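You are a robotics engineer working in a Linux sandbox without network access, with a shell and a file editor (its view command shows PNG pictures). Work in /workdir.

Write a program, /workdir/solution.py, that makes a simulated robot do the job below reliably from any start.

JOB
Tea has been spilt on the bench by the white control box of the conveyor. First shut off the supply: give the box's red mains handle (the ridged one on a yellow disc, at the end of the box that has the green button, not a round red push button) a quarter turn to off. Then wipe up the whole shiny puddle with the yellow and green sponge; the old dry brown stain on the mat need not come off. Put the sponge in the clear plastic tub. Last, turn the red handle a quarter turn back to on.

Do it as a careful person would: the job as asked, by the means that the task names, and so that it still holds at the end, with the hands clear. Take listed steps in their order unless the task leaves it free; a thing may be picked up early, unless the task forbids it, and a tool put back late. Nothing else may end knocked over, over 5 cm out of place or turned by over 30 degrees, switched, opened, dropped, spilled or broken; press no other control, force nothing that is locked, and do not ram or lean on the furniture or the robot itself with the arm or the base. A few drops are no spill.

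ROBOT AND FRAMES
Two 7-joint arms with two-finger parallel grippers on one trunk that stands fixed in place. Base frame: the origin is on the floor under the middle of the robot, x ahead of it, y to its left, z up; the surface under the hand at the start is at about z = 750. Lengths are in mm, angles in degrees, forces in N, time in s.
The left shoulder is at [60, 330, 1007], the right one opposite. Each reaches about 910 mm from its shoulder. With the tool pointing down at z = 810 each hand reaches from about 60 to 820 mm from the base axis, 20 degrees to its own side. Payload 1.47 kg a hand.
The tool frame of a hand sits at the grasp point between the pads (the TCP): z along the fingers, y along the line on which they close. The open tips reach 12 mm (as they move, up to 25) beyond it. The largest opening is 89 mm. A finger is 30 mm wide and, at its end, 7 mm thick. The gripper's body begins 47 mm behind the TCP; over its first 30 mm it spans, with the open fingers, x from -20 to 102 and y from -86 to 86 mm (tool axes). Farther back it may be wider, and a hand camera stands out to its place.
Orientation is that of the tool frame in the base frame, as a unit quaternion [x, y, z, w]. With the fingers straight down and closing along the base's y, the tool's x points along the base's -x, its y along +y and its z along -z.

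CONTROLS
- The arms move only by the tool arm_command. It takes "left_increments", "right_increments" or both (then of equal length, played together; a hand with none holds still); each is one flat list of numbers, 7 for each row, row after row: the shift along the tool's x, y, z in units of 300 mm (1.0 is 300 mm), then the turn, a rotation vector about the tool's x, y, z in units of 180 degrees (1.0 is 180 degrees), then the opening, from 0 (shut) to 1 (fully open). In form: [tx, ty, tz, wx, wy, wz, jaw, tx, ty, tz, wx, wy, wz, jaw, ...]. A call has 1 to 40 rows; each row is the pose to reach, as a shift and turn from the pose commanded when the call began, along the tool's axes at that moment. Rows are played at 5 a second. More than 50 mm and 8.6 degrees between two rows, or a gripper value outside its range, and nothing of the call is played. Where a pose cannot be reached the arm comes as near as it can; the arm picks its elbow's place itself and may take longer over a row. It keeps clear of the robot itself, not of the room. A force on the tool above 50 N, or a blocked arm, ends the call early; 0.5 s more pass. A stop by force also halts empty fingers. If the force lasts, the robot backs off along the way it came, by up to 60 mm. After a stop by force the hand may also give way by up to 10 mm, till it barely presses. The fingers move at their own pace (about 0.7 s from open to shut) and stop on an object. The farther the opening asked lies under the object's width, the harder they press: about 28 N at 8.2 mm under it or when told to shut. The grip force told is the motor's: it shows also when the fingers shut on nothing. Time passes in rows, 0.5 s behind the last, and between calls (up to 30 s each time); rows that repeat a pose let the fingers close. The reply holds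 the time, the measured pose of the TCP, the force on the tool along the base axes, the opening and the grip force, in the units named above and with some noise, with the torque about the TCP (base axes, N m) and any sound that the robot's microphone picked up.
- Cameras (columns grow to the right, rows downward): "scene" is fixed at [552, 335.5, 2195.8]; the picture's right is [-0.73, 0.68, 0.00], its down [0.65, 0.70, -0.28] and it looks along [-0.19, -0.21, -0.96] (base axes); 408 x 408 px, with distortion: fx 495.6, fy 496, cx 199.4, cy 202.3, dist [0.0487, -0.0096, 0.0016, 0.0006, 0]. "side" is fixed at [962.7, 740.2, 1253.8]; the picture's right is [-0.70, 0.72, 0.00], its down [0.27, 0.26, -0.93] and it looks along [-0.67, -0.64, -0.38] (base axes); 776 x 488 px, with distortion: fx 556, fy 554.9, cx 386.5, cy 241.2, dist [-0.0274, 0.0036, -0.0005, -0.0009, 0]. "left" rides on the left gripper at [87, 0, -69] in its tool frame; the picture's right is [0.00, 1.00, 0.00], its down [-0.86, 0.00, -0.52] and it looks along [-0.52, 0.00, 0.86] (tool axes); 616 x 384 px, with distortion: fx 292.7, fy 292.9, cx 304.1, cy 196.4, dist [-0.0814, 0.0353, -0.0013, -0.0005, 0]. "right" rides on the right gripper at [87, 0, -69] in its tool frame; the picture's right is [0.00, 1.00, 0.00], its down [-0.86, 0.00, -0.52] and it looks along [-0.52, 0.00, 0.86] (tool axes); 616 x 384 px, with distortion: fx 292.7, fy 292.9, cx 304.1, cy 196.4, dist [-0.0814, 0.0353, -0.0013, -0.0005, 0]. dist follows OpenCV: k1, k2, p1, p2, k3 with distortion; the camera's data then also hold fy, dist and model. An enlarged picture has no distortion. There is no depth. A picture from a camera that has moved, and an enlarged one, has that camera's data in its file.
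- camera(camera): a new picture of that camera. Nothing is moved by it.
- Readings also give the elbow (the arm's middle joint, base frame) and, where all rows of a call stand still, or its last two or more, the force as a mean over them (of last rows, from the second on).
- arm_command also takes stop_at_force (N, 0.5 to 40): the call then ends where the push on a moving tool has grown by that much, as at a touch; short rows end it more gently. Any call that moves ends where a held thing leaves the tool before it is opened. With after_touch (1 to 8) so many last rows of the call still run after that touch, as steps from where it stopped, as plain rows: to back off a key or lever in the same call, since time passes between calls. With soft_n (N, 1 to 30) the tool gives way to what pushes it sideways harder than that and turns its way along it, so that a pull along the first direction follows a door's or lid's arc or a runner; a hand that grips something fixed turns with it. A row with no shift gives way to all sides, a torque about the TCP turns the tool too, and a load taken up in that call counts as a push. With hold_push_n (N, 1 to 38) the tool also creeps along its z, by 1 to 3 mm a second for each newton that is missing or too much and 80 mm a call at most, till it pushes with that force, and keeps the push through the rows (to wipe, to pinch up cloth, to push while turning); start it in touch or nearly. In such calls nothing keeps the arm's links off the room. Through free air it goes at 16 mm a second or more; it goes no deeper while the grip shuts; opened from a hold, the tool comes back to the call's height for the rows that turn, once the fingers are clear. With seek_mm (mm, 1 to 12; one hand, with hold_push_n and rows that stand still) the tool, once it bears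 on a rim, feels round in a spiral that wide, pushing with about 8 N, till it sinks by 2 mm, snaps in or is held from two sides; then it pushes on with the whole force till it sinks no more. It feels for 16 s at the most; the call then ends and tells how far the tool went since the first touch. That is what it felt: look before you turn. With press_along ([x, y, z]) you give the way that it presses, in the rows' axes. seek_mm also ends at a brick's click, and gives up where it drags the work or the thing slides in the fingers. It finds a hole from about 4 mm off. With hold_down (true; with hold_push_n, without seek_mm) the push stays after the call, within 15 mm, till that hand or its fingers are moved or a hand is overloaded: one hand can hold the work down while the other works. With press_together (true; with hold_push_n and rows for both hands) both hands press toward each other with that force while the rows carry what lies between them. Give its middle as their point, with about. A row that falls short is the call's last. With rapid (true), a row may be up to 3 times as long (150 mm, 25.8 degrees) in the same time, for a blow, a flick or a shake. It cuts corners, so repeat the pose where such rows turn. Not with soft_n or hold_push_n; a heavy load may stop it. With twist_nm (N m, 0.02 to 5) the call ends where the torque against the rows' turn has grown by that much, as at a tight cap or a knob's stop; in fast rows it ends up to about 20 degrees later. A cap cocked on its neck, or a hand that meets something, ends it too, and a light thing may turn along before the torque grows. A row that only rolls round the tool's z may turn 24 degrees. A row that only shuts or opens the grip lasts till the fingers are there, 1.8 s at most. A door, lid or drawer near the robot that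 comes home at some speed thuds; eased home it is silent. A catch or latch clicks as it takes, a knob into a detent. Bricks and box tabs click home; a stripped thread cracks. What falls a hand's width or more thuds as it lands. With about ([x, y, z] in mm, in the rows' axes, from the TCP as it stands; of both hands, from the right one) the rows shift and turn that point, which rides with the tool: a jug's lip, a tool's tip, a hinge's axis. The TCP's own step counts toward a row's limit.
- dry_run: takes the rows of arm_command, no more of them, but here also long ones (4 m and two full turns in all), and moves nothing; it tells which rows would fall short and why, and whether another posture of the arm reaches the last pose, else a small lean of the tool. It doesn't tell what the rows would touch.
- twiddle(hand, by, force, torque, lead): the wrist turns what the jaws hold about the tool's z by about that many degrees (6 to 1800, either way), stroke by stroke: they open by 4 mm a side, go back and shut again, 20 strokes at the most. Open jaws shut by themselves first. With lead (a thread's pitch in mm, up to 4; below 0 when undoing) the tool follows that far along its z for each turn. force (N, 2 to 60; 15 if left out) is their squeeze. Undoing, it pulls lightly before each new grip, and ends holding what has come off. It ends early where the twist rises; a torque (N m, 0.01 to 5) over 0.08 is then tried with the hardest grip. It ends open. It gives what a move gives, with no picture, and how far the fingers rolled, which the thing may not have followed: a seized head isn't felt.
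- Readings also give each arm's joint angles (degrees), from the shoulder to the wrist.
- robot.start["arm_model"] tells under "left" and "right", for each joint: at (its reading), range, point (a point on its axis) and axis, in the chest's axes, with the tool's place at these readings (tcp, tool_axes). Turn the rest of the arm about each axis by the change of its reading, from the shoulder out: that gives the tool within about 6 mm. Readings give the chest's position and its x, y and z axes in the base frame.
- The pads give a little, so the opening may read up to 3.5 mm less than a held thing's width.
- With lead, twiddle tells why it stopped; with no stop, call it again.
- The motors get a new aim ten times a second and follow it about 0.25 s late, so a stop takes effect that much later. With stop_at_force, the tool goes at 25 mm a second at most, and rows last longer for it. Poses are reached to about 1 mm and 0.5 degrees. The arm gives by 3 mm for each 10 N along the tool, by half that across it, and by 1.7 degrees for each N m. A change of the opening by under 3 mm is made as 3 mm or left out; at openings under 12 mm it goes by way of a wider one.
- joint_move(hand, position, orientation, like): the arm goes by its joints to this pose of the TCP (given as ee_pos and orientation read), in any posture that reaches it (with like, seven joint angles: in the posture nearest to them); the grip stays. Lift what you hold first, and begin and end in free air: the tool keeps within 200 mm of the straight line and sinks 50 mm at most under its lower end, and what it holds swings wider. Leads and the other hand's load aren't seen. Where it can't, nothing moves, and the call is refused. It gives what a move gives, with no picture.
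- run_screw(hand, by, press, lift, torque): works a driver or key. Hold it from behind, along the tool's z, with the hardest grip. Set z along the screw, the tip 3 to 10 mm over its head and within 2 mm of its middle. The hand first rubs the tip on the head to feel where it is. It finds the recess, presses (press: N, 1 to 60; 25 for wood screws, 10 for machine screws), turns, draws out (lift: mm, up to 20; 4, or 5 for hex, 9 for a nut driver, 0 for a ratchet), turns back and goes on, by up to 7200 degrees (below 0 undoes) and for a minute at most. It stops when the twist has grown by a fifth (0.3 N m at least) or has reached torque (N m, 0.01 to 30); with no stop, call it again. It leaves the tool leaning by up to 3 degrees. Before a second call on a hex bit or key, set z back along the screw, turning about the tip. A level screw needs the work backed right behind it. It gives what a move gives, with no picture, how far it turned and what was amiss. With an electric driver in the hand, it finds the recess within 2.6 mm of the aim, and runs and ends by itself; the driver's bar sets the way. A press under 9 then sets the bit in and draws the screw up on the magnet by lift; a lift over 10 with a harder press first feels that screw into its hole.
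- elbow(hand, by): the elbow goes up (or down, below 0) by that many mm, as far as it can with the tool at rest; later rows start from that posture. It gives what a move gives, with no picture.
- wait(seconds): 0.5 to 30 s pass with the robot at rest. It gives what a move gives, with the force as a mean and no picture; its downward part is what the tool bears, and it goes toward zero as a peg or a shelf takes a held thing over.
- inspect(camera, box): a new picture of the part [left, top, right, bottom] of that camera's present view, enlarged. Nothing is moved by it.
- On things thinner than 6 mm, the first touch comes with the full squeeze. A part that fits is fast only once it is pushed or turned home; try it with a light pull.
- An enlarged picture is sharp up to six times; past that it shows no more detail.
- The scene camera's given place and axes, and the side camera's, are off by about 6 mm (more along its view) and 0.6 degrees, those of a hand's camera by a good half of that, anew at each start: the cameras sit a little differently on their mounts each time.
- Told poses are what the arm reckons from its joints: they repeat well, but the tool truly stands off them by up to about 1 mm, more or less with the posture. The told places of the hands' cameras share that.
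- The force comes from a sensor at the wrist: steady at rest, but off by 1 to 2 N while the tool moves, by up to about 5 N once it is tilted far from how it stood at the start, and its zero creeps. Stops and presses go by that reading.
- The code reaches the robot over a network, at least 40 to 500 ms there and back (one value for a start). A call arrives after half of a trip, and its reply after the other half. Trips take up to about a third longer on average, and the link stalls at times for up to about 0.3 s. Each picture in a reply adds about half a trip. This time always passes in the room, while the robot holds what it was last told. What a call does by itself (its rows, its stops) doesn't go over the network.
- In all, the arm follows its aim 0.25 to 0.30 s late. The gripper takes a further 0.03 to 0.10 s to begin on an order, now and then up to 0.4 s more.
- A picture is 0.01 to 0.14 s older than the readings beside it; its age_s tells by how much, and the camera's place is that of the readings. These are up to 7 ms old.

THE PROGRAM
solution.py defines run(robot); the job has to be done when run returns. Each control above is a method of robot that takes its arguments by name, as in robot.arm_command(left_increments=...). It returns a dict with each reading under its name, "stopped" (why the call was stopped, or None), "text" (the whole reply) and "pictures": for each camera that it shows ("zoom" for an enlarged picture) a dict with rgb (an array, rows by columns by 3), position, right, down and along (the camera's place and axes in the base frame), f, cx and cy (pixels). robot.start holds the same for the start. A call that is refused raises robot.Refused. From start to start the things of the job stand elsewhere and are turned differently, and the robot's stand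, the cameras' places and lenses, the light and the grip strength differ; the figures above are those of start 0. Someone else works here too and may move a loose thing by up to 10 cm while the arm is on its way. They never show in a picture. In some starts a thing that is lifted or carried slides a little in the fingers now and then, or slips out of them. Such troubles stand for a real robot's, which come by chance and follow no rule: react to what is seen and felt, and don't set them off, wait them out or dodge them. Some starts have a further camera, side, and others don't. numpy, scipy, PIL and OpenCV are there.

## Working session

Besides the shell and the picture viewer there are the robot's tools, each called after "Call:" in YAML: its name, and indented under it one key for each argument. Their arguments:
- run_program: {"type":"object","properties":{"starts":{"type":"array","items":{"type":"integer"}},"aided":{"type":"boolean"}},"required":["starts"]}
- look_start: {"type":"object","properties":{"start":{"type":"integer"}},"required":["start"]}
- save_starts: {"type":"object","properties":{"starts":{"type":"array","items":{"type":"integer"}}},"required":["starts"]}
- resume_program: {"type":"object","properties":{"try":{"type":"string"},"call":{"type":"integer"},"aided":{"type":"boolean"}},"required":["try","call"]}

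Start 0 reads:
time: 0.0
left_ee_pos: [407.4, 220.0, 1090.1]
left_orientation: [0.001, 1.0, 0.0, 0.0]
left_contact_force: [0.0, 0.0, 0.0]
left_moment: [0.0, 0.0, 0.0]
left_gripper_width: 88.8
left_gripper_force: 0.1
left_joint angles: [84.8, -38.2, -46.7, 116.8, -26.8, 91.4, -135.8]
left_elbow: [83.8, 486.0, 1260.0]
right_ee_pos: [362.2, -149.8, 1099.1]
right_orientation: [0.0, 1.0, 0.0, 0.0]
right_contact_force: [0.0, 0.0, 0.0]
right_moment: [0.0, 0.0, 0.0]
right_gripper_width: 88.8
right_gripper_force: 0.1
right_joint angles: [58.0, -26.2, -20.6, 118.5, -9.0, 86.3, -140.0]
right_elbow: [30.0, -412.1, 1292.0]
chest position: [0.1, -0.0, 1006.9]
chest axes: [[1.0, -0.0002, 0.0], [0.0002, 1.0, 0.0], [0.0, 0.0, 1.0]]
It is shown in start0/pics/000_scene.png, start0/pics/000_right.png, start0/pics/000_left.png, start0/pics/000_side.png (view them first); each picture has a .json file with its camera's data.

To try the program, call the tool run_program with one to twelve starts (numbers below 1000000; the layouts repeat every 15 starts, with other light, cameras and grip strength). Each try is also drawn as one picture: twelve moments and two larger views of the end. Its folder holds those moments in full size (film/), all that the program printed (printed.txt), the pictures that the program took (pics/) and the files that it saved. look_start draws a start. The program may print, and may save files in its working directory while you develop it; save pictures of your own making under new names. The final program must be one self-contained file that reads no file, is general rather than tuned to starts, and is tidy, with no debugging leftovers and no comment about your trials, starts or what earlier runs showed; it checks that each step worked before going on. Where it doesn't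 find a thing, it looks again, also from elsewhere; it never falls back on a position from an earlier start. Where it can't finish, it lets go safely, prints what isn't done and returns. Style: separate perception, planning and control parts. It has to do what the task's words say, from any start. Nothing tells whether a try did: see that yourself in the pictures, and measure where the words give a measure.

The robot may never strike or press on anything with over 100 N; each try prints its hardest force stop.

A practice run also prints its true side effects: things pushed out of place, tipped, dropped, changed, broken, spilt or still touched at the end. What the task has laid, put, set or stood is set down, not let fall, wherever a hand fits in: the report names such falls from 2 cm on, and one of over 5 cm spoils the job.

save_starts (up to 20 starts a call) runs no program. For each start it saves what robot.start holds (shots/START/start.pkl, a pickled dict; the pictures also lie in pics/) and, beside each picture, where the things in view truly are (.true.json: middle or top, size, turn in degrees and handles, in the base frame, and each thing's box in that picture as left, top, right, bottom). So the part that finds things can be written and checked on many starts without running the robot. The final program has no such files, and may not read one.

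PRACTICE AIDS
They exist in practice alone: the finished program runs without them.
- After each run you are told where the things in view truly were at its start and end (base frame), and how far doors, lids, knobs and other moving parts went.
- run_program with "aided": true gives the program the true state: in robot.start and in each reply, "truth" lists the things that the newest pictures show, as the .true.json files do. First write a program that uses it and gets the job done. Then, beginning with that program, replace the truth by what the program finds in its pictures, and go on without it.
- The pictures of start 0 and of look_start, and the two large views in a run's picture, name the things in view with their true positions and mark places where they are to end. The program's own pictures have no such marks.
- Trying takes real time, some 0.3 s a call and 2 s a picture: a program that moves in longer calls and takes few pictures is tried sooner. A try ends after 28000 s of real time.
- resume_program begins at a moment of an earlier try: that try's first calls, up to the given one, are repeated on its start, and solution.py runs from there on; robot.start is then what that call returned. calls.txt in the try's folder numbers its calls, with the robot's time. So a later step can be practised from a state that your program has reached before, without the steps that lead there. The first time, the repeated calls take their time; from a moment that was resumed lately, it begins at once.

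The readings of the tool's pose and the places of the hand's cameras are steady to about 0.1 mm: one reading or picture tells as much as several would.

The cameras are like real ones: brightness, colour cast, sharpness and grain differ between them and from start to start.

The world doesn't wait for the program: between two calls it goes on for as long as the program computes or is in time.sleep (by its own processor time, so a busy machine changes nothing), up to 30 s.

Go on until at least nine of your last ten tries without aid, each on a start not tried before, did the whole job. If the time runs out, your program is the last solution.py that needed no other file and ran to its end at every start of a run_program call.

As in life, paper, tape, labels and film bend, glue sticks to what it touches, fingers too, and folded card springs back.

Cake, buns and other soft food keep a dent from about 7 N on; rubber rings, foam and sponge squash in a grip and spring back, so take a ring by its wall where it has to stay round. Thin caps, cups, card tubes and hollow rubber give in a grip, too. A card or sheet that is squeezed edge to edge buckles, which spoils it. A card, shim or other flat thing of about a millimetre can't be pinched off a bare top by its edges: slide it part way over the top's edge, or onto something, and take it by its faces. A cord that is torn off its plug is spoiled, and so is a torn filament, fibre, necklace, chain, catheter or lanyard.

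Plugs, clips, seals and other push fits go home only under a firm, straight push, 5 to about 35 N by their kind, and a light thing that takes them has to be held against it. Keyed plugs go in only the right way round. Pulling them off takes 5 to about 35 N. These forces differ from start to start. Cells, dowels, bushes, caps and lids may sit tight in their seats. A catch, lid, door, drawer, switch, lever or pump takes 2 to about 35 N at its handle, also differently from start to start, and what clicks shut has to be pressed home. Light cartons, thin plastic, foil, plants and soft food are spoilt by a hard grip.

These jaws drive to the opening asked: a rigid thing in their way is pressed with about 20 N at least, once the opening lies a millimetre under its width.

```bash
cd /workdir; ls -laR . | head -60; cat start0/pics/*.json; nproc; free -g; python3 -V; pip list 2>/dev/null
```

```text
.:
total 16
drwxr-xr-x  4 agent agent 4096 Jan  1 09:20 .
drwxr-xr-x 22 root  root  4096 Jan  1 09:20 ..
drwxr-xr-x  2 agent agent 4096 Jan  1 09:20 pics
drwxr-xr-x  3 agent agent 4096 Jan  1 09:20 start0

./pics:
total 8
drwxr-xr-x 2 agent agent 4096 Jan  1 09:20 .
drwxr-xr-x 4 agent agent 4096 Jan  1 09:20 ..

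./start0:
total 12
drwxr-xr-x 3 agent agent 4096 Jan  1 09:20 .
drwxr-xr-x 4 agent agent 4096 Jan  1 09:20 ..
drwxr-xr-x 2 agent agent 4096 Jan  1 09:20 pics

./start0/pics:
total 1376
drwxr-xr-x 2 agent agent   4096 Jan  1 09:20 .
drwxr-xr-x 3 agent agent   4096 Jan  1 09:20 ..
-rw-r--r-- 1 agent agent    273 Jan  1  1970 000_left.json
-rw-r--r-- 1 agent agent 308064 Jan  1  1970 000_left.png
-rw-r--r-- 1 agent agent    275 Jan  1  1970 000_right.json
-rw-r--r-- 1 agent agent 355895 Jan  1  1970 000_right.png
-rw-r--r-- 1 agent agent    272 Jan  1  1970 000_scene.json
-rw-r--r-- 1 agent agent 246687 Jan  1  1970 000_scene.png
-rw-r--r-- 1 agent agent    276 Jan  1  1970 000_side.json
-rw-r--r-- 1 agent agent 463977 Jan  1  1970 000_side.png
{"position": [320.0, 219.6, 1159.4], "right": [0.0013, 1.0, 0.0004], "down": [0.8562, -0.0013, 0.5166], "along": [0.5166, -0.0003, -0.8562], "f": 292.7, "cx": 304.1, "cy": 196.4, "fy": 292.9, "dist": [-0.0814, 0.0353, -0.0013, -0.0005, 0], "model": "radial", "age_s": 0.04}{"position": [274.4, -149.1, 1168.3], "right": [0.001, 1.0, -0.0009], "down": [0.8562, -0.0003, 0.5167], "along": [0.5167, -0.0013, -0.8562], "f": 292.7, "cx": 304.1, "cy": 196.4, "fy": 292.9, "dist": [-0.0814, 0.0353, -0.0013, -0.0005, 0], "model": "radial", "age_s": 0.031}{"position": [552.0, 335.5, 2195.8], "right": [-0.7332, 0.68, 0.0], "down": [0.6523, 0.7032, -0.2828], "along": [-0.1923, -0.2073, -0.9592], "f": 495.6, "cx": 199.4, "cy": 202.3, "fy": 496.0, "dist": [0.0487, -0.0096, 0.0016, 0.0006, 0], "model": "radial", "age_s": 0.079}{"position": [962.7, 740.2, 1253.8], "right": [-0.6959, 0.7181, 0.0], "down": [0.2708, 0.2624, -0.9262], "along": [-0.6651, -0.6445, -0.3771], "f": 556.0, "cx": 386.5, "cy": 241.2, "fy": 554.9, "dist": [-0.0274, 0.0036, -0.0005,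 -0.0009, 0], "model": "radial", "age_s": 0.124}2
               total        used        free      shared  buff/cache   available
Mem:               3           0           3           0           0           3
Swap:              0           0           0
Python 3.13.15
```

View /workdir/start0/pics/000_scene.png

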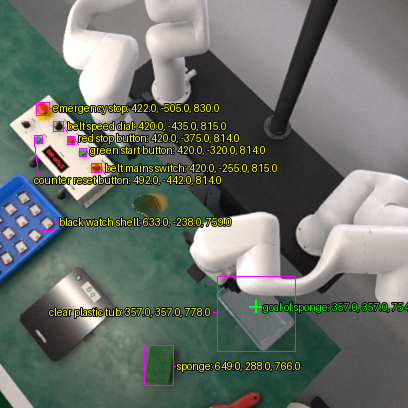

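View /workdir/start0/pics/000_right.png

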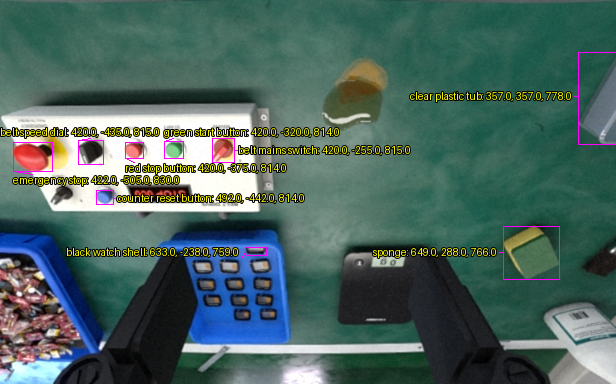

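View /workdir/start0/pics/000_left.png

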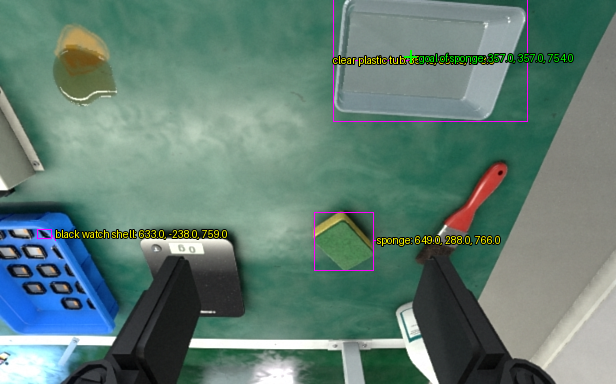

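View /workdir/start0/pics/000_side.png

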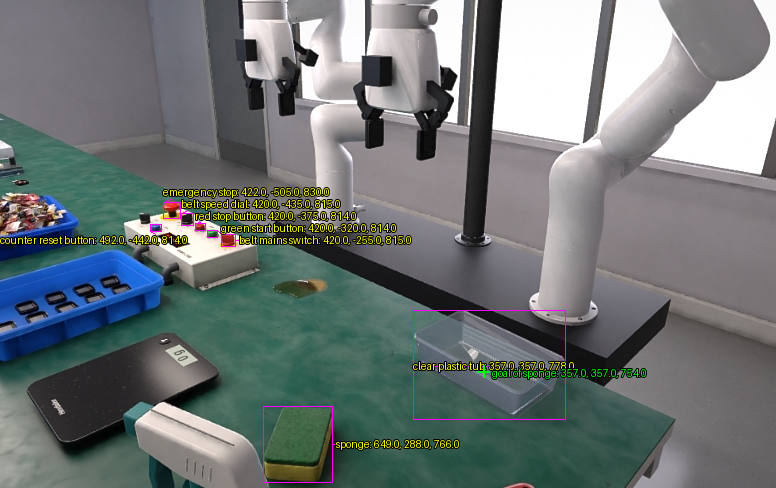

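Call:
save_starts:
  starts: [0,1,2,3,4,5,6,7,8,9,10,11,12,13,14,15,16,17,18,19]

```text
shots/0: start.pkl, pics/000_scene.true.json, pics/000_right.true.json, pics/000_left.true.json, pics/000_side.true.json
shots/1: start.pkl, pics/000_scene.true.json, pics/000_right.true.json, pics/000_left.true.json, pics/000_side.true.json
shots/2: start.pkl, pics/000_scene.true.json, pics/000_right.true.json, pics/000_left.true.json, pics/000_side.true.json
shots/3: start.pkl, pics/000_scene.true.json, pics/000_right.true.json, pics/000_left.true.json, pics/000_side.true.json
shots/4: start.pkl, pics/000_scene.true.json, pics/000_right.true.json, pics/000_left.true.json, pics/000_side.true.json
shots/5: start.pkl, pics/000_scene.true.json, pics/000_right.true.json, pics/000_left.true.json, pics/000_side.true.json
shots/6: start.pkl, pics/000_scene.true.json, pics/000_right.true.json, pics/000_left.true.json, pics/000_side.true.json
shots/7: start.pkl, pics/000_scene.true.json, pics/000_right.true.json, pics/000_left.true.json, pics/000_side.true.json
shots/8: start.pkl, pics/000_scene.true.json, pics/000_right.true.json, pics/000_left.true.json, pics/000_side.true.json
shots/9: start.pkl, pics/000_scene.true.json, pics/000_right.true.json, pics/000_left.true.json, pics/000_side.true.json
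shots/10: start.pkl, pics/000_scene.true.json, pics/000_right.true.json, pics/000_left.true.json, pics/000_side.true.json
shots/11: start.pkl, pics/000_scene.true.json, pics/000_right.true.json, pics/000_left.true.json, pics/000_side.true.json
shots/12: start.pkl, pics/000_scene.true.json, pics/000_right.true.json, pics/000_left.true.json, pics/000_side.true.json
shots/13: start.pkl, pics/000_scene.true.json, pics/000_right.true.json, pics/000_left.true.json, pics/000_side.true.json
shots/14: start.pkl, pics/000_scene.true.json, pics/000_right.true.json, pics/000_left.true.json, pics/000_side.true.json
shots/15: start.pkl, pics/000_scene.true.json, pics/000_right.true.json, pics/000_left.true.json, pics/000_side.true.json
shots/16: start.pkl, pics/000_scene.true.json, pics/000_right.true.json, pics/000_left.true.json, pics/000_side.true.json
shots/17: start.pkl, pics/000_scene.true.json, pics/000_right.true.json, pics/000_left.true.json, pics/000_side.true.json
shots/18: start.pkl, pics/000_scene.true.json, pics/000_right.true.json, pics/000_left.true.json, pics/000_side.true.json
shots/19: start.pkl, pics/000_scene.true.json, pics/000_right.true.json, pics/000_left.true.json, pics/000_side.true.json
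```

```bash
cd /workdir; ls -R shots/0; cat shots/0/pics/000_right.true.json; echo; cat shots/0/pics/000_scene.true.json; python3 -c "
import pickle
d=pickle.load(open('shots/0/start.pkl','rb'))
for k,v in d.items():
    if k=='pictures':
        for c,p in v.items(): print(c,{a:(b if a!='rgb' else b.shape) for a,b in p.items()})
    else: print(k,repr(v))
"; python3 -c "
import numpy,scipy,cv2,PIL;print(numpy.__version__,scipy.__version__,cv2.__version__,PIL.__version__)"; python3 -c "import matplotlib"; python3 -c "import sklearn"; python3 -c "import torch"
```

```text
shots/0:
pics
start.pkl

shots/0/pics:
000_left.json
000_left.png
000_left.true.json
000_right.json
000_right.png
000_right.true.json
000_scene.json
000_scene.png
000_scene.true.json
000_side.json
000_side.png
000_side.true.json
{"time_s": 0.0, "things": [{"name": "belt mains switch", "centre": [420.0, -255.0, 815.0], "handles": [[420.0, -255.0, 820.0]], "moves": "turns", "axis": [0.0, 0.0, -1.0], "pivot": [420.0, -255.0, 805.0], "now": 90.0, "shut_open": [0.0, 90.0], "box": [212, 138, 234, 162]}, {"name": "sponge", "centre": [649.0, 288.0, 766.0], "corners": [[703.0, 293.0, 767.0], [665.0, 339.0, 753.0], [595.0, 282.0, 753.0], [634.0, 236.0, 753.0]], "top_z": 782.0, "box": [503, 226, 559, 279]}, {"name": "clear plastic tub", "top": [357.0, 357.0, 754.0], "size": [170.0, 92.0], "yaw": -93.0}, {"name": "green start button", "centre": [420.0, -320.0, 814.0], "handles": [[420.0, -320.0, 818.0]], "moves": "slides", "axis": [0.0, 0.0, -1.0], "now": -0.0, "shut_open": [0.0, 4.0], "box": [164, 141, 183, 158]}, {"name": "clear plastic tub", "centre": [357.0, 357.0, 778.0], "size": [200.0, 122.0, 56.0], "yaw": -93.0, "tilt": 0, "foot_top_z": [750.0, 806.0], "box": [578, 52, 621, 144]}, {"name": "red stop button",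 "centre": [420.0, -375.0, 814.0], "handles": [[420.0, -375.0, 818.0]], "moves": "slides", "axis": [0.0, 0.0, -1.0], "now": -0.0, "shut_open": [0.0, 4.0], "box": [125, 142, 143, 158]}, {"name": "belt speed dial", "centre": [420.0, -435.0, 815.0], "handles": [[420.0, -435.0, 820.0]], "moves": "turns", "axis": [0.0, 0.0, -1.0], "pivot": [420.0, -435.0, 805.0], "now": 60.0, "shut_open": [0.0, 120.0], "box": [78, 140, 103, 164]}, {"name": "counter reset button", "centre": [492.0, -442.0, 814.0], "handles": [[492.0, -442.0, 818.0]], "moves": "slides", "axis": [0.0, 0.0, -1.0], "now": -0.0, "shut_open": [0.0, 4.0], "box": [96, 190, 113, 204]}, {"name": "black watch shell", "centre": [633.0, -238.0, 759.0], "size": [39.0, 33.0, 9.0], "yaw": -88.0, "tilt": 0, "foot_top_z": [754.0, 763.0], "box": [245, 247, 266, 255]}, {"name": "emergency stop", "centre": [422.0, -505.0, 830.0], "handles": [[422.0, -505.0, 831.0]], "moves": "slides", "axis": [0.0, 0.0, -1.0], "now": 0.0, "shut_open": [0.0, 8.0], "box": [13, 142, 52, 171]}]}
{"time_s": 0.0, "things": [{"name": "belt mains switch", "centre": [420.0, -255.0, 815.0], "handles": [[420.0, -255.0, 820.0]], "moves": "turns", "axis": [0.0, 0.0, -1.0], "pivot": [420.0, -255.0, 805.0], "now": 90.0, "shut_open": [0.0, 90.0], "box": [91, 163, 101, 172]}, {"name": "sponge", "centre": [649.0, 288.0, 766.0], "corners": [[703.0, 293.0, 767.0], [665.0, 339.0, 753.0], [595.0, 282.0, 753.0], [634.0, 236.0, 753.0]], "top_z": 782.0, "box": [144, 345, 173, 385]}, {"name": "clear plastic tub", "top": [357.0, 357.0, 754.0], "size": [170.0, 92.0], "yaw": -93.0}, {"name": "green start button", "centre": [420.0, -320.0, 814.0], "handles": [[420.0, -320.0, 818.0]], "moves": "slides", "axis": [0.0, 0.0, -1.0], "now": -0.0, "shut_open": [0.0, 4.0], "box": [79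, 148, 86, 156]}, {"name": "clear plastic tub", "centre": [357.0, 357.0, 778.0], "size": [200.0, 122.0, 56.0], "yaw": -93.0, "tilt": 0, "foot_top_z": [750.0, 806.0], "box": [217, 276, 295, 351]}, {"name": "red stop button", "centre": [420.0, -375.0, 814.0], "handles": [[420.0, -375.0, 818.0]], "moves": "slides", "axis": [0.0, 0.0, -1.0], "now": -0.0, "shut_open": [0.0, 4.0], "box": [67, 136, 74, 144]}, {"name": "belt speed dial", "centre": [420.0, -435.0, 815.0], "handles": [[420.0, -435.0, 820.0]], "moves": "turns", "axis": [0.0, 0.0, -1.0], "pivot": [420.0, -435.0, 805.0], "now": 60.0, "shut_open": [0.0, 120.0], "box": [53, 121, 63, 131]}, {"name": "counter reset button", "centre": [492.0, -442.0, 814.0], "handles": [[492.0, -442.0, 818.0]], "moves": "slides", "axis": [0.0, 0.0, -1.0], "now": -0.0, "shut_open": [0.0, 4.0], "box": [34, 135, 42, 143]}, {"name": "black watch shell", "centre": [633.0, -238.0, 759.0], "size": [39.0, 33.0, 9.0], "yaw": -88.0, "tilt": 0, "foot_top_z": [754.0, 763.0], "box": [39, 215, 55, 230]}, {"name": "emergency stop", "centre": [422.0, -505.0, 830.0], "handles": [[422.0, -505.0, 831.0]], "moves": "slides", "axis": [0.0, 0.0, -1.0], "now": 0.0, "shut_open": [0.0, 8.0], "box": [36, 102, 49, 115]}]}stopped None
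text 'time: 0.0\nleft_ee_pos: [407.4, 220.0, 1090.1]\nleft_orientation: [0.001, 1.0, 0.0, 0.0]\nleft_contact_force: [0.0, 0.0, 0.0]\nleft_moment: [0.0, 0.0, 0.0]\nleft_gripper_width: 88.8\nleft_gripper_force: 0.1\nleft_joint angles: [84.8, -38.2, -46.7, 116.8, -26.8, 91.4, -135.8]\nleft_elbow: [83.8, 486.0, 1260.0]\nright_ee_pos: [362.2, -149.8, 1099.1]\nright_orientation: [0.0, 1.0, 0.0, 0.0]\nright_contact_force: [0.0, 0.0, 0.0]\nright_moment: [0.0, 0.0, 0.0]\nright_gripper_width: 88.8\nright_gripper_force: 0.1\nright_joint angles: [58.0, -26.2, -20.6, 118.5, -9.0, 86.3, -140.0]\nright_elbow: [30.0, -412.1, 1292.0]\nchest position: [0.1, -0.0, 1006.9]\nchest axes: [[1.0, -0.0002, 0.0], [0.0002, 1.0, 0.0], [0.0, 0.0, 1.0]]'
time 0.0
left_ee_pos [407.4, 220.0, 1090.1]
left_orientation [0.001, 1.0, 0.0, 0.0]
left_contact_force [0.0, 0.0, 0.0]
left_moment [0.0, 0.0, 0.0]
left_gripper_width 88.8
left_gripper_force 0.1
left_joint angles [84.8, -38.2, -46.7, 116.8, -26.8, 91.4, -135.8]
left_elbow [83.8, 486.0, 1260.0]
right_ee_pos [362.2, -149.8, 1099.1]
right_orientation [0.0, 1.0, 0.0, 0.0]
right_contact_force [0.0, 0.0, 0.0]
right_moment [0.0, 0.0, 0.0]
right_gripper_width 88.8
right_gripper_force 0.1
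right_joint angles [58.0, -26.2, -20.6, 118.5, -9.0, 86.3, -140.0]
right_elbow [30.0, -412.1, 1292.0]
chest position [0.1, -0.0, 1006.9]
chest axes [[1.0, -0.0002, 0.0], [0.0002, 1.0, 0.0], [0.0, 0.0, 1.0]]
scene {'position': array([ 552. ,  335.5, 2195.8]), 'right': array([-0.7332,  0.68  ,  0.    ]), 'down': array([ 0.6523,  0.7032, -0.2828]), 'along': array([-0.1923, -0.2073, -0.9592]), 'f': 495.6, 'cx': 199.4, 'cy': 202.3, 'fy': 496.0, 'dist': array([ 0.0487, -0.0096,  0.0016,  0.0006,  0.    ]), 'model': 'radial', 'age_s': 0.079, 'rgb': (408, 408, 3)}
right {'position': array([ 274.4, -149.1, 1168.3]), 'right': array([ 1.e-03,  1.e+00, -9.e-04]), 'down': array([ 8.562e-01, -3.000e-04,  5.167e-01]), 'along': array([ 0.5167, -0.0013, -0.8562]), 'f': 292.7, 'cx': 304.1, 'cy': 196.4, 'fy': 292.9, 'dist': array([-0.0814,  0.0353, -0.0013, -0.0005,  0.    ]), 'model': 'radial', 'age_s': 0.031, 'rgb': (384, 616, 3)}
left {'position': array([ 320. ,  219.6, 1159.4]), 'right': array([1.3e-03, 1.0e+00, 4.0e-04]), 'down': array([ 0.8562, -0.0013,  0.5166]), 'along': array([ 5.166e-01, -3.000e-04, -8.562e-01]), 'f': 292.7, 'cx': 304.1, 'cy': 196.4, 'fy': 292.9, 'dist': array([-0.0814,  0.0353, -0.0013, -0.0005,  0.    ]), 'model': 'radial', 'age_s': 0.04, 'rgb': (384, 616, 3)}
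side {'position': array([ 962.7,  740.2, 1253.8]), 'right': array([-0.6959,  0.7181,  0.    ]), 'down': array([ 0.2708,  0.2624, -0.9262]), 'along': array([-0.6651, -0.6445, -0.3771]), 'f': 556.0, 'cx': 386.5, 'cy': 241.2, 'fy': 554.9, 'dist': array([-0.0274,  0.0036, -0.0005, -0.0009,  0.    ]), 'model': 'radial', 'age_s': 0.124, 'rgb': (488, 776, 3)}
arm_model {'left': {'at': [84.76, -38.16, -46.72, 116.78, -26.78, 91.36, -135.84], 'range': [[-175.0, 175.0], [-116.0, 118.0], [-175.0, 175.0], [-3.0, 181.0], [-175.0, 175.0], [-95.0, 178.0], [-175.0, 175.0]], 'point': [[60.0, 330.0, 0.0], [60.0, 330.0, 0.0], [43.5, 510.3, 230.4], [84.1, 485.6, 252.6], [352.6, 273.0, 330.0], [352.6, 273.0, 330.0], [407.2, 220.0, 233.0]], 'axis': [[0.0, 0.0, -1.0], [0.9958, 0.0913, 0.0], [0.0564, -0.6153, -0.7863], [0.6305, 0.6326, -0.4498], [-0.7165, 0.6972, -0.0239], [0.6974, 0.7167, 0.0008], [-0.0006, -0.0005, 1.0]], 'slides': [False, False, False, False, False, False, False], 'tcp': [407.3, 220.1, 83.2], 'tool_axes': [[-1.0, 0.0009, -0.0006], [0.0009, 1.0, 0.0005], [0.0006, 0.0005, -1.0]]}, 'right': {'at': [58.02, -26.21, -20.55, 118.51, -8.99, 86.27, -139.97], 'range': [[-175.0, 175.0], [-116.0, 118.0], [-175.0, 175.0], [-3.0, 181.0], [-175.0, 175.0], [-95.0, 178.0], [-175.0, 175.0]], 'point': [[60.0, -330.0, 0.0], [60.0, -330.0, 0.0], [-8.5, -439.8, 262.9], [30.4, -412.1, 284.6], [303.8, -198.4, 338.8], [303.8, -198.4, 338.8], [362.0, -149.6, 241.8]], 'axis': [[0.0, 0.0, 1.0], [-0.8482, 0.5297, 0.0], [-0.234, -0.3747, 0.8972], [-0.6274, 0.7631, 0.1551], [0.7643, 0.6416, -0.0648], [-0.643, 0.7659, -0.0009], [0.0007, -0.0005, -1.0]], 'slides': [False, False, False, False, False, False, False], 'tcp': [362.1, -149.7, 92.0], 'tool_axes': [[-1.0, 0.0003, -0.0007], [0.0003, 1.0, -0.0005], [0.0007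, -0.0005, -1.0]]}}
2.3.5 1.16.1 4.12.0 12.3.0Traceback (most recent call last):
  File "<string>", line 1, in <module>
    import matplotlib
ModuleNotFoundError: No module named 'matplotlib'
Traceback (most recent call last):
  File "<string>", line 1, in <module>
    import sklearn
ModuleNotFoundError: No module named 'sklearn'
Traceback (most recent call last):
  File "<string>", line 1, in <module>
    import torch
ModuleNotFoundError: No module named 'torch'
```

```bash
cd /workdir; mkdir -p dev view; cat > dev/summ.py <<'E'
import pickle,json,glob,sys,numpy as np,cv2
for s in range(20):
    d=pickle.load(open(f'shots/{s}/start.pkl','rb'))
    T={}
    for f in glob.glob(f'shots/{s}/pics/*.true.json'):
        for t in json.load(open(f))['things']:
            T[t['name']+('_goal' if 'top' in t else '')]=t
    g=lambda n,k='centre':T.get(n,{}).get(k)
    print(s,list(d['pictures']),d['left_ee_pos'],d['right_ee_pos'],d['chest position'])
    print('   sw',g('belt mains switch'),g('belt mains switch','now'),'green',g('green start button'),'sponge',g('sponge'),g('sponge','top_z'),'tub',g('clear plastic tub'),g('clear plastic tub','yaw'),g('clear plastic tub','size'))
    print('   ',g('sponge','corners'),[k for k in T if k not in ('belt mains switch','sponge','clear plastic tub','green start button','red stop button','belt speed dial','counter reset button','emergency stop','clear plastic tub_goal')])
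    print('    scene',d['pictures']['scene']['position'],d['pictures']['scene']['rgb'].shape,d['pictures']['scene']['f'], d['pictures']['left']['rgb'].shape,d['pictures']['left']['f'])
E
python3 dev/summ.py
cat > dev/mont.py <<'E'
import pickle,sys,numpy as np,cv2
def mont(starts,name):
    rows=[]
    for s in starts:
        d=pickle.load(open(f'shots/{s}/start.pkl','rb'))
        ims=[]
        for c in ['right','left','scene']:
            im=d['pictures'][c]['rgb'][:,:,::-1]
            im=cv2.resize(im,(int(im.shape[1]*384/im.shape[0]),384))
            ims.append(im)
        r=np.hstack(ims); R=np.zeros((384,1750,3),np.uint8); R[:,:min(1750,r.shape[1])]=r[:,:1750]
        cv2.putText(R,str(s),(5,25),0,1,(0,255,255),2)
        rows.append(R)
    cv2.imwrite(name,np.vstack(rows))
mont([0,1,2,3],'view/m0.png');mont([4,5,6,7],'view/m1.png');mont([8,9,10,11],'view/m2.png');mont([12,13,14,15],'view/m3.png')
E
python3 dev/mont.py
```

```text
0 ['scene', 'right', 'left', 'side'] [407.4, 220.0, 1090.1] [362.2, -149.8, 1099.1] [0.1, -0.0, 1006.9]
   sw [420.0, -255.0, 815.0] 90.0 green [420.0, -320.0, 814.0] sponge [649.0, 288.0, 766.0] 782.0 tub [357.0, 357.0, 778.0] -93.0 [200.0, 122.0, 56.0]
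    [[703.0, 293.0, 767.0], [665.0, 339.0, 753.0], [595.0, 282.0, 753.0], [634.0, 236.0, 753.0]] ['black watch shell']
    scene [ 552.   335.5 2195.8] (408, 408, 3) 495.6 (384, 616, 3) 292.7
1 ['scene', 'right', 'left', 'side'] [432.9, 163.8, 1073.7] [344.8, -185.7, 1129.9] [-0.0, -0.0, 1006.8]
   sw [720.0, -205.0, 815.0] 90.0 green None sponge [640.0, 107.0, 766.0] 782.0 tub None None None
    [[690.0, 128.0, 767.0], [639.0, 161.0, 753.0], [591.0, 86.0, 753.0], [641.0, 53.0, 753.0]] []
    scene [ 551.8  -31.7 1803.8] (408, 408, 3) 377.0 (384, 616, 3) 292.7
2 ['scene', 'right', 'left', 'side'] [357.5, 159.9, 1178.5] [463.5, -651.8, 1109.1] [0.1, 0.1, 1007.0]
   sw [620.0, -155.0, 815.0] 90.0 green None sponge [674.0, 129.0, 766.0] 782.0 tub None None None
    [[717.0, 161.0, 753.0], [661.0, 181.0, 767.0], [631.0, 97.0, 779.0], [687.0, 77.0, 767.0]] ['line lamp switch']
    scene [ 835.7  162.1 1932.7] (408, 408, 3) 330.6 (384, 616, 3) 292.7
3 ['scene', 'right', 'left', 'side'] [360.5, 152.9, 1088.2] [354.3, -601.4, 1113.6] [-0.2, 0.0, 1007.1]
   sw [720.0, -205.0, 815.0] 90.0 green None sponge [803.0, 88.0, 766.0] 782.0 tub None None None
    [[857.0, 86.0, 753.0], [784.0, 138.0, 753.0], [749.0, 90.0, 753.0], [822.0, 37.0, 767.0]] []
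    scene [ 979.  -102.7 1932.1] (408, 408, 3) 299.0 (384, 616, 3) 292.7
4 ['scene', 'right', 'left', 'side'] [348.2, 179.5, 1147.3] [370.9, -126.6, 1164.2] [0.1, 0.0, 1007.0]
   sw [670.0, -155.0, 815.0] 90.0 green None sponge [796.0, 7.0, 766.0] 782.0 tub None None None
    [[846.0, -14.0, 753.0], [796.0, 61.0, 767.0], [746.0, 28.0, 753.0], [796.0, -47.0, 753.0]] []
    scene [ 700.6  288.3 1731.4] (408, 408, 3) 459.8 (384, 616, 3) 292.7
5 ['scene', 'right', 'left', 'side'] [368.4, 133.3, 1109.8] [428.0, -242.7, 1076.5] [-0.0, -0.1, 1007.1]
   sw [670.0, -205.0, 815.0] 90.0 green [670.0, -270.0, 814.0] sponge [763.0, -30.0, 766.0] 782.0 tub None None None
    [[815.0, -15.0, 753.0], [769.0, 23.0, 767.0], [711.0, -45.0, 779.0], [757.0, -84.0, 767.0]] []
    scene [ 766.6  274.7 1697.6] (408, 408, 3) 432.2 (384, 616, 3) 292.7
6 ['scene', 'right', 'left', 'side'] [363.0, 149.4, 1153.1] [421.0, -259.0, 1163.2] [-0.0, -0.1, 1006.9]
   sw [670.0, -255.0, 815.0] 90.0 green [670.0, -320.0, 814.0] sponge [813.0, 64.0, 766.0] 782.0 tub None None None
    [[861.0, 88.0, 767.0], [809.0, 118.0, 753.0], [765.0, 39.0, 753.0], [817.0, 10.0, 753.0]] []
    scene [ 671.6 -130.5 1793.5] (408, 408, 3) 418.4 (384, 616, 3) 292.7
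7 ['scene', 'right', 'left', 'side'] [370.3, 126.5, 1109.8] [332.0, -623.6, 1107.3] [0.0, 0.1, 1007.0]
   sw [720.0, -205.0, 815.0] 90.0 green None sponge [821.0, -29.0, 766.0] 782.0 tub [645.0, 207.0, 778.0] 131.0 [200.0, 122.0, 56.0]
    [[870.0, -6.0, 753.0], [818.0, 25.0, 767.0], [772.0, -53.0, 779.0], [824.0, -83.0, 753.0]] []
    scene [ 711.1 -203.7 1960.8] (408, 408, 3) 328.6 (384, 616, 3) 292.7
8 ['scene', 'right', 'left', 'side'] [372.6, 121.0, 1142.1] [369.4, -130.5, 1149.6] [0.0, 0.1, 1007.0]
   sw [670.0, -205.0, 815.0] 90.0 green None sponge [685.0, 98.0, 766.0] 782.0 tub None None None
    [[739.0, 97.0, 753.0], [666.0, 148.0, 753.0], [631.0, 99.0, 753.0], [704.0, 48.0, 767.0]] []
    scene [ 489.7   87.1 1800. ] (408, 408, 3) 357.9 (384, 616, 3) 292.7
9 ['scene', 'right', 'left', 'side'] [348.3, 178.9, 1174.5] [414.9, -204.8, 1083.4] [0.1, 0.1, 1007.1]
   sw [670.0, -205.0, 815.0] 90.0 green [670.0, -270.0, 814.0] sponge [632.0, 107.0, 766.0] 782.0 tub None None None
    [[681.0, 129.0, 767.0], [593.0, 144.0, 779.0], [583.0, 85.0, 753.0], [671.0, 70.0, 753.0]] []
    scene [ 583.5 -161.1 1766.7] (408, 408, 3) 412.4 (384, 616, 3) 292.7
10 ['scene', 'right', 'left', 'side'] [377.0, 103.4, 1095.0] [318.4, -228.6, 1138.4] [-0.1, -0.2, 1007.0]
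   sw [670.0, -255.0, 815.0] 90.0 green None sponge [817.0, -66.0, 766.0] 782.0 tub [615.0, 213.0, 778.0] -44.0 [200.0, 122.0, 56.0]
    [[868.0, -82.0, 753.0], [812.0, -12.0, 753.0], [766.0, -50.0, 753.0], [822.0, -120.0, 779.0]] []
    scene [ 666.1  185.7 1806.8] (408, 408, 3) 439.2 (384, 616, 3) 292.7
11 ['scene', 'right', 'left', 'side'] [358.8, 156.3, 1132.3] [446.7, -672.0, 1049.9] [0.0, 0.1, 1007.0]
   sw [670.0, -205.0, 815.0] 90.0 green None sponge [663.0, 135.0, 766.0] 782.0 tub None None None
    [[711.0, 110.0, 753.0], [705.0, 169.0, 753.0], [615.0, 160.0, 779.0], [622.0, 100.0, 753.0]] ['line lamp switch']
    scene [ 846.   -43.5 1985.4] (408, 408, 3) 303.5 (384, 616, 3) 292.7
12 ['scene', 'right', 'left', 'side'] [356.3, 164.1, 1090.5] [453.9, -228.1, 1090.9] [-0.0, -0.1, 1007.2]
   sw [670.0, -205.0, 815.0] 90.0 green [670.0, -270.0, 814.0] sponge [927.0, 257.0, 766.0] 782.0 tub [606.0, 219.0, 778.0] -96.0 [200.0, 122.0, 56.0]
    [[979.0, 271.0, 753.0], [934.0, 310.0, 753.0], [875.0, 243.0, 767.0], [920.0, 203.0, 753.0]] []
    scene [ 708.7  -17.8 1812.4] (408, 408, 3) 342.3 (384, 616, 3) 292.7
13 ['scene', 'right', 'left', 'side'] [367.1, 135.7, 1135.9] [349.4, -175.5, 1127.3] [-0.0, 0.1, 1007.1]
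   sw [670.0, -155.0, 815.0] 90.0 green None sponge [763.0, 9.0, 766.0] 782.0 tub None None None
    [[815.0, -4.0, 753.0], [755.0, 62.0, 767.0], [711.0, 22.0, 753.0], [771.0, -44.0, 753.0]] []
    scene [ 631.6  121.6 1778.3] (408, 408, 3) 469.5 (384, 616, 3) 292.7
14 ['scene', 'right', 'left', 'side'] [371.7, 122.8, 1108.9] [393.3, -244.3, 1083.9] [0.1, 0.0, 1007.0]
   sw [670.0, -255.0, 815.0] 90.0 green [670.0, -320.0, 814.0] sponge [795.0, 28.0, 766.0] 782.0 tub [625.0, 204.0, 778.0] -32.0 [200.0, 122.0, 56.0]
    [[841.0, 0.0, 753.0], [803.0, 81.0, 753.0], [749.0, 56.0, 753.0], [786.0, -25.0, 767.0]] []
    scene [ 728.6  151.3 1752.4] (408, 408, 3) 398.8 (384, 616, 3) 292.7
15 ['scene', 'right', 'left', 'side'] [405.7, 222.9, 1081.9] [371.7, -120.8, 1149.1] [-0.2, 0.2, 1006.9]
   sw [420.0, -255.0, 815.0] 90.0 green [420.0, -320.0, 814.0] sponge [649.0, 288.0, 766.0] 782.0 tub [357.0, 357.0, 778.0] -93.0 [200.0, 122.0, 56.0]
    [[703.0, 293.0, 767.0], [665.0, 339.0, 753.0], [595.0, 282.0, 753.0], [634.0, 236.0, 753.0]] []
    scene [ 592.6  140.1 2215.5] (408, 408, 3) 543.3 (384, 616, 3) 292.7
16 ['scene', 'right', 'left', 'side'] [365.3, 141.9, 1083.9] [363.9, -142.8, 1158.5] [-0.2, -0.1, 1006.9]
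   sw [720.0, -205.0, 815.0] 90.0 green None sponge [640.0, 107.0, 766.0] 782.0 tub None None None
    [[690.0, 128.0, 767.0], [639.0, 161.0, 753.0], [591.0, 86.0, 753.0], [641.0, 53.0, 753.0]] []
    scene [ 642.4  365.3 1763.7] (408, 408, 3) 372.8 (384, 616, 3) 292.7
17 ['scene', 'right', 'left', 'side'] [339.9, 194.6, 1129.8] [374.0, -116.0, 1154.9] [-0.0, -0.0, 1006.9]
   sw [620.0, -155.0, 815.0] 90.0 green [620.0, -220.0, 814.0] sponge [674.0, 129.0, 766.0] 782.0 tub None None None
    [[717.0, 161.0, 753.0], [661.0, 181.0, 767.0], [631.0, 97.0, 779.0], [687.0, 77.0, 767.0]] []
    scene [ 426.1  231.  2153.7] (408, 408, 3) 550.6 (384, 616, 3) 292.7
18 ['scene', 'right', 'left', 'side'] [358.6, 157.5, 1157.9] [354.6, -601.3, 1123.3] [-0.1, -0.2, 1006.9]
   sw [720.0, -205.0, 815.0] 90.0 green None sponge [803.0, 88.0, 766.0] 782.0 tub None None None
    [[857.0, 86.0, 753.0], [784.0, 138.0, 753.0], [749.0, 90.0, 753.0], [822.0, 37.0, 767.0]] []
    scene [ 445.4 -320.3 1966.1] (408, 408, 3) 523.6 (384, 616, 3) 292.7
19 ['scene', 'right', 'left', 'side'] [374.0, 115.6, 1164.3] [352.8, -168.9, 1144.9] [-0.0, 0.2, 1006.8]
   sw [670.0, -155.0, 815.0] 90.0 green None sponge [796.0, 7.0, 766.0] 782.0 tub None None None
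    [[846.0, -14.0, 753.0], [796.0, 61.0, 767.0], [746.0, 27.0, 753.0], [796.0, -47.0, 753.0]] []
    scene [ 733.   167.3 1776.1] (408, 408, 3) 462.0 (384, 616, 3) 292.7
```

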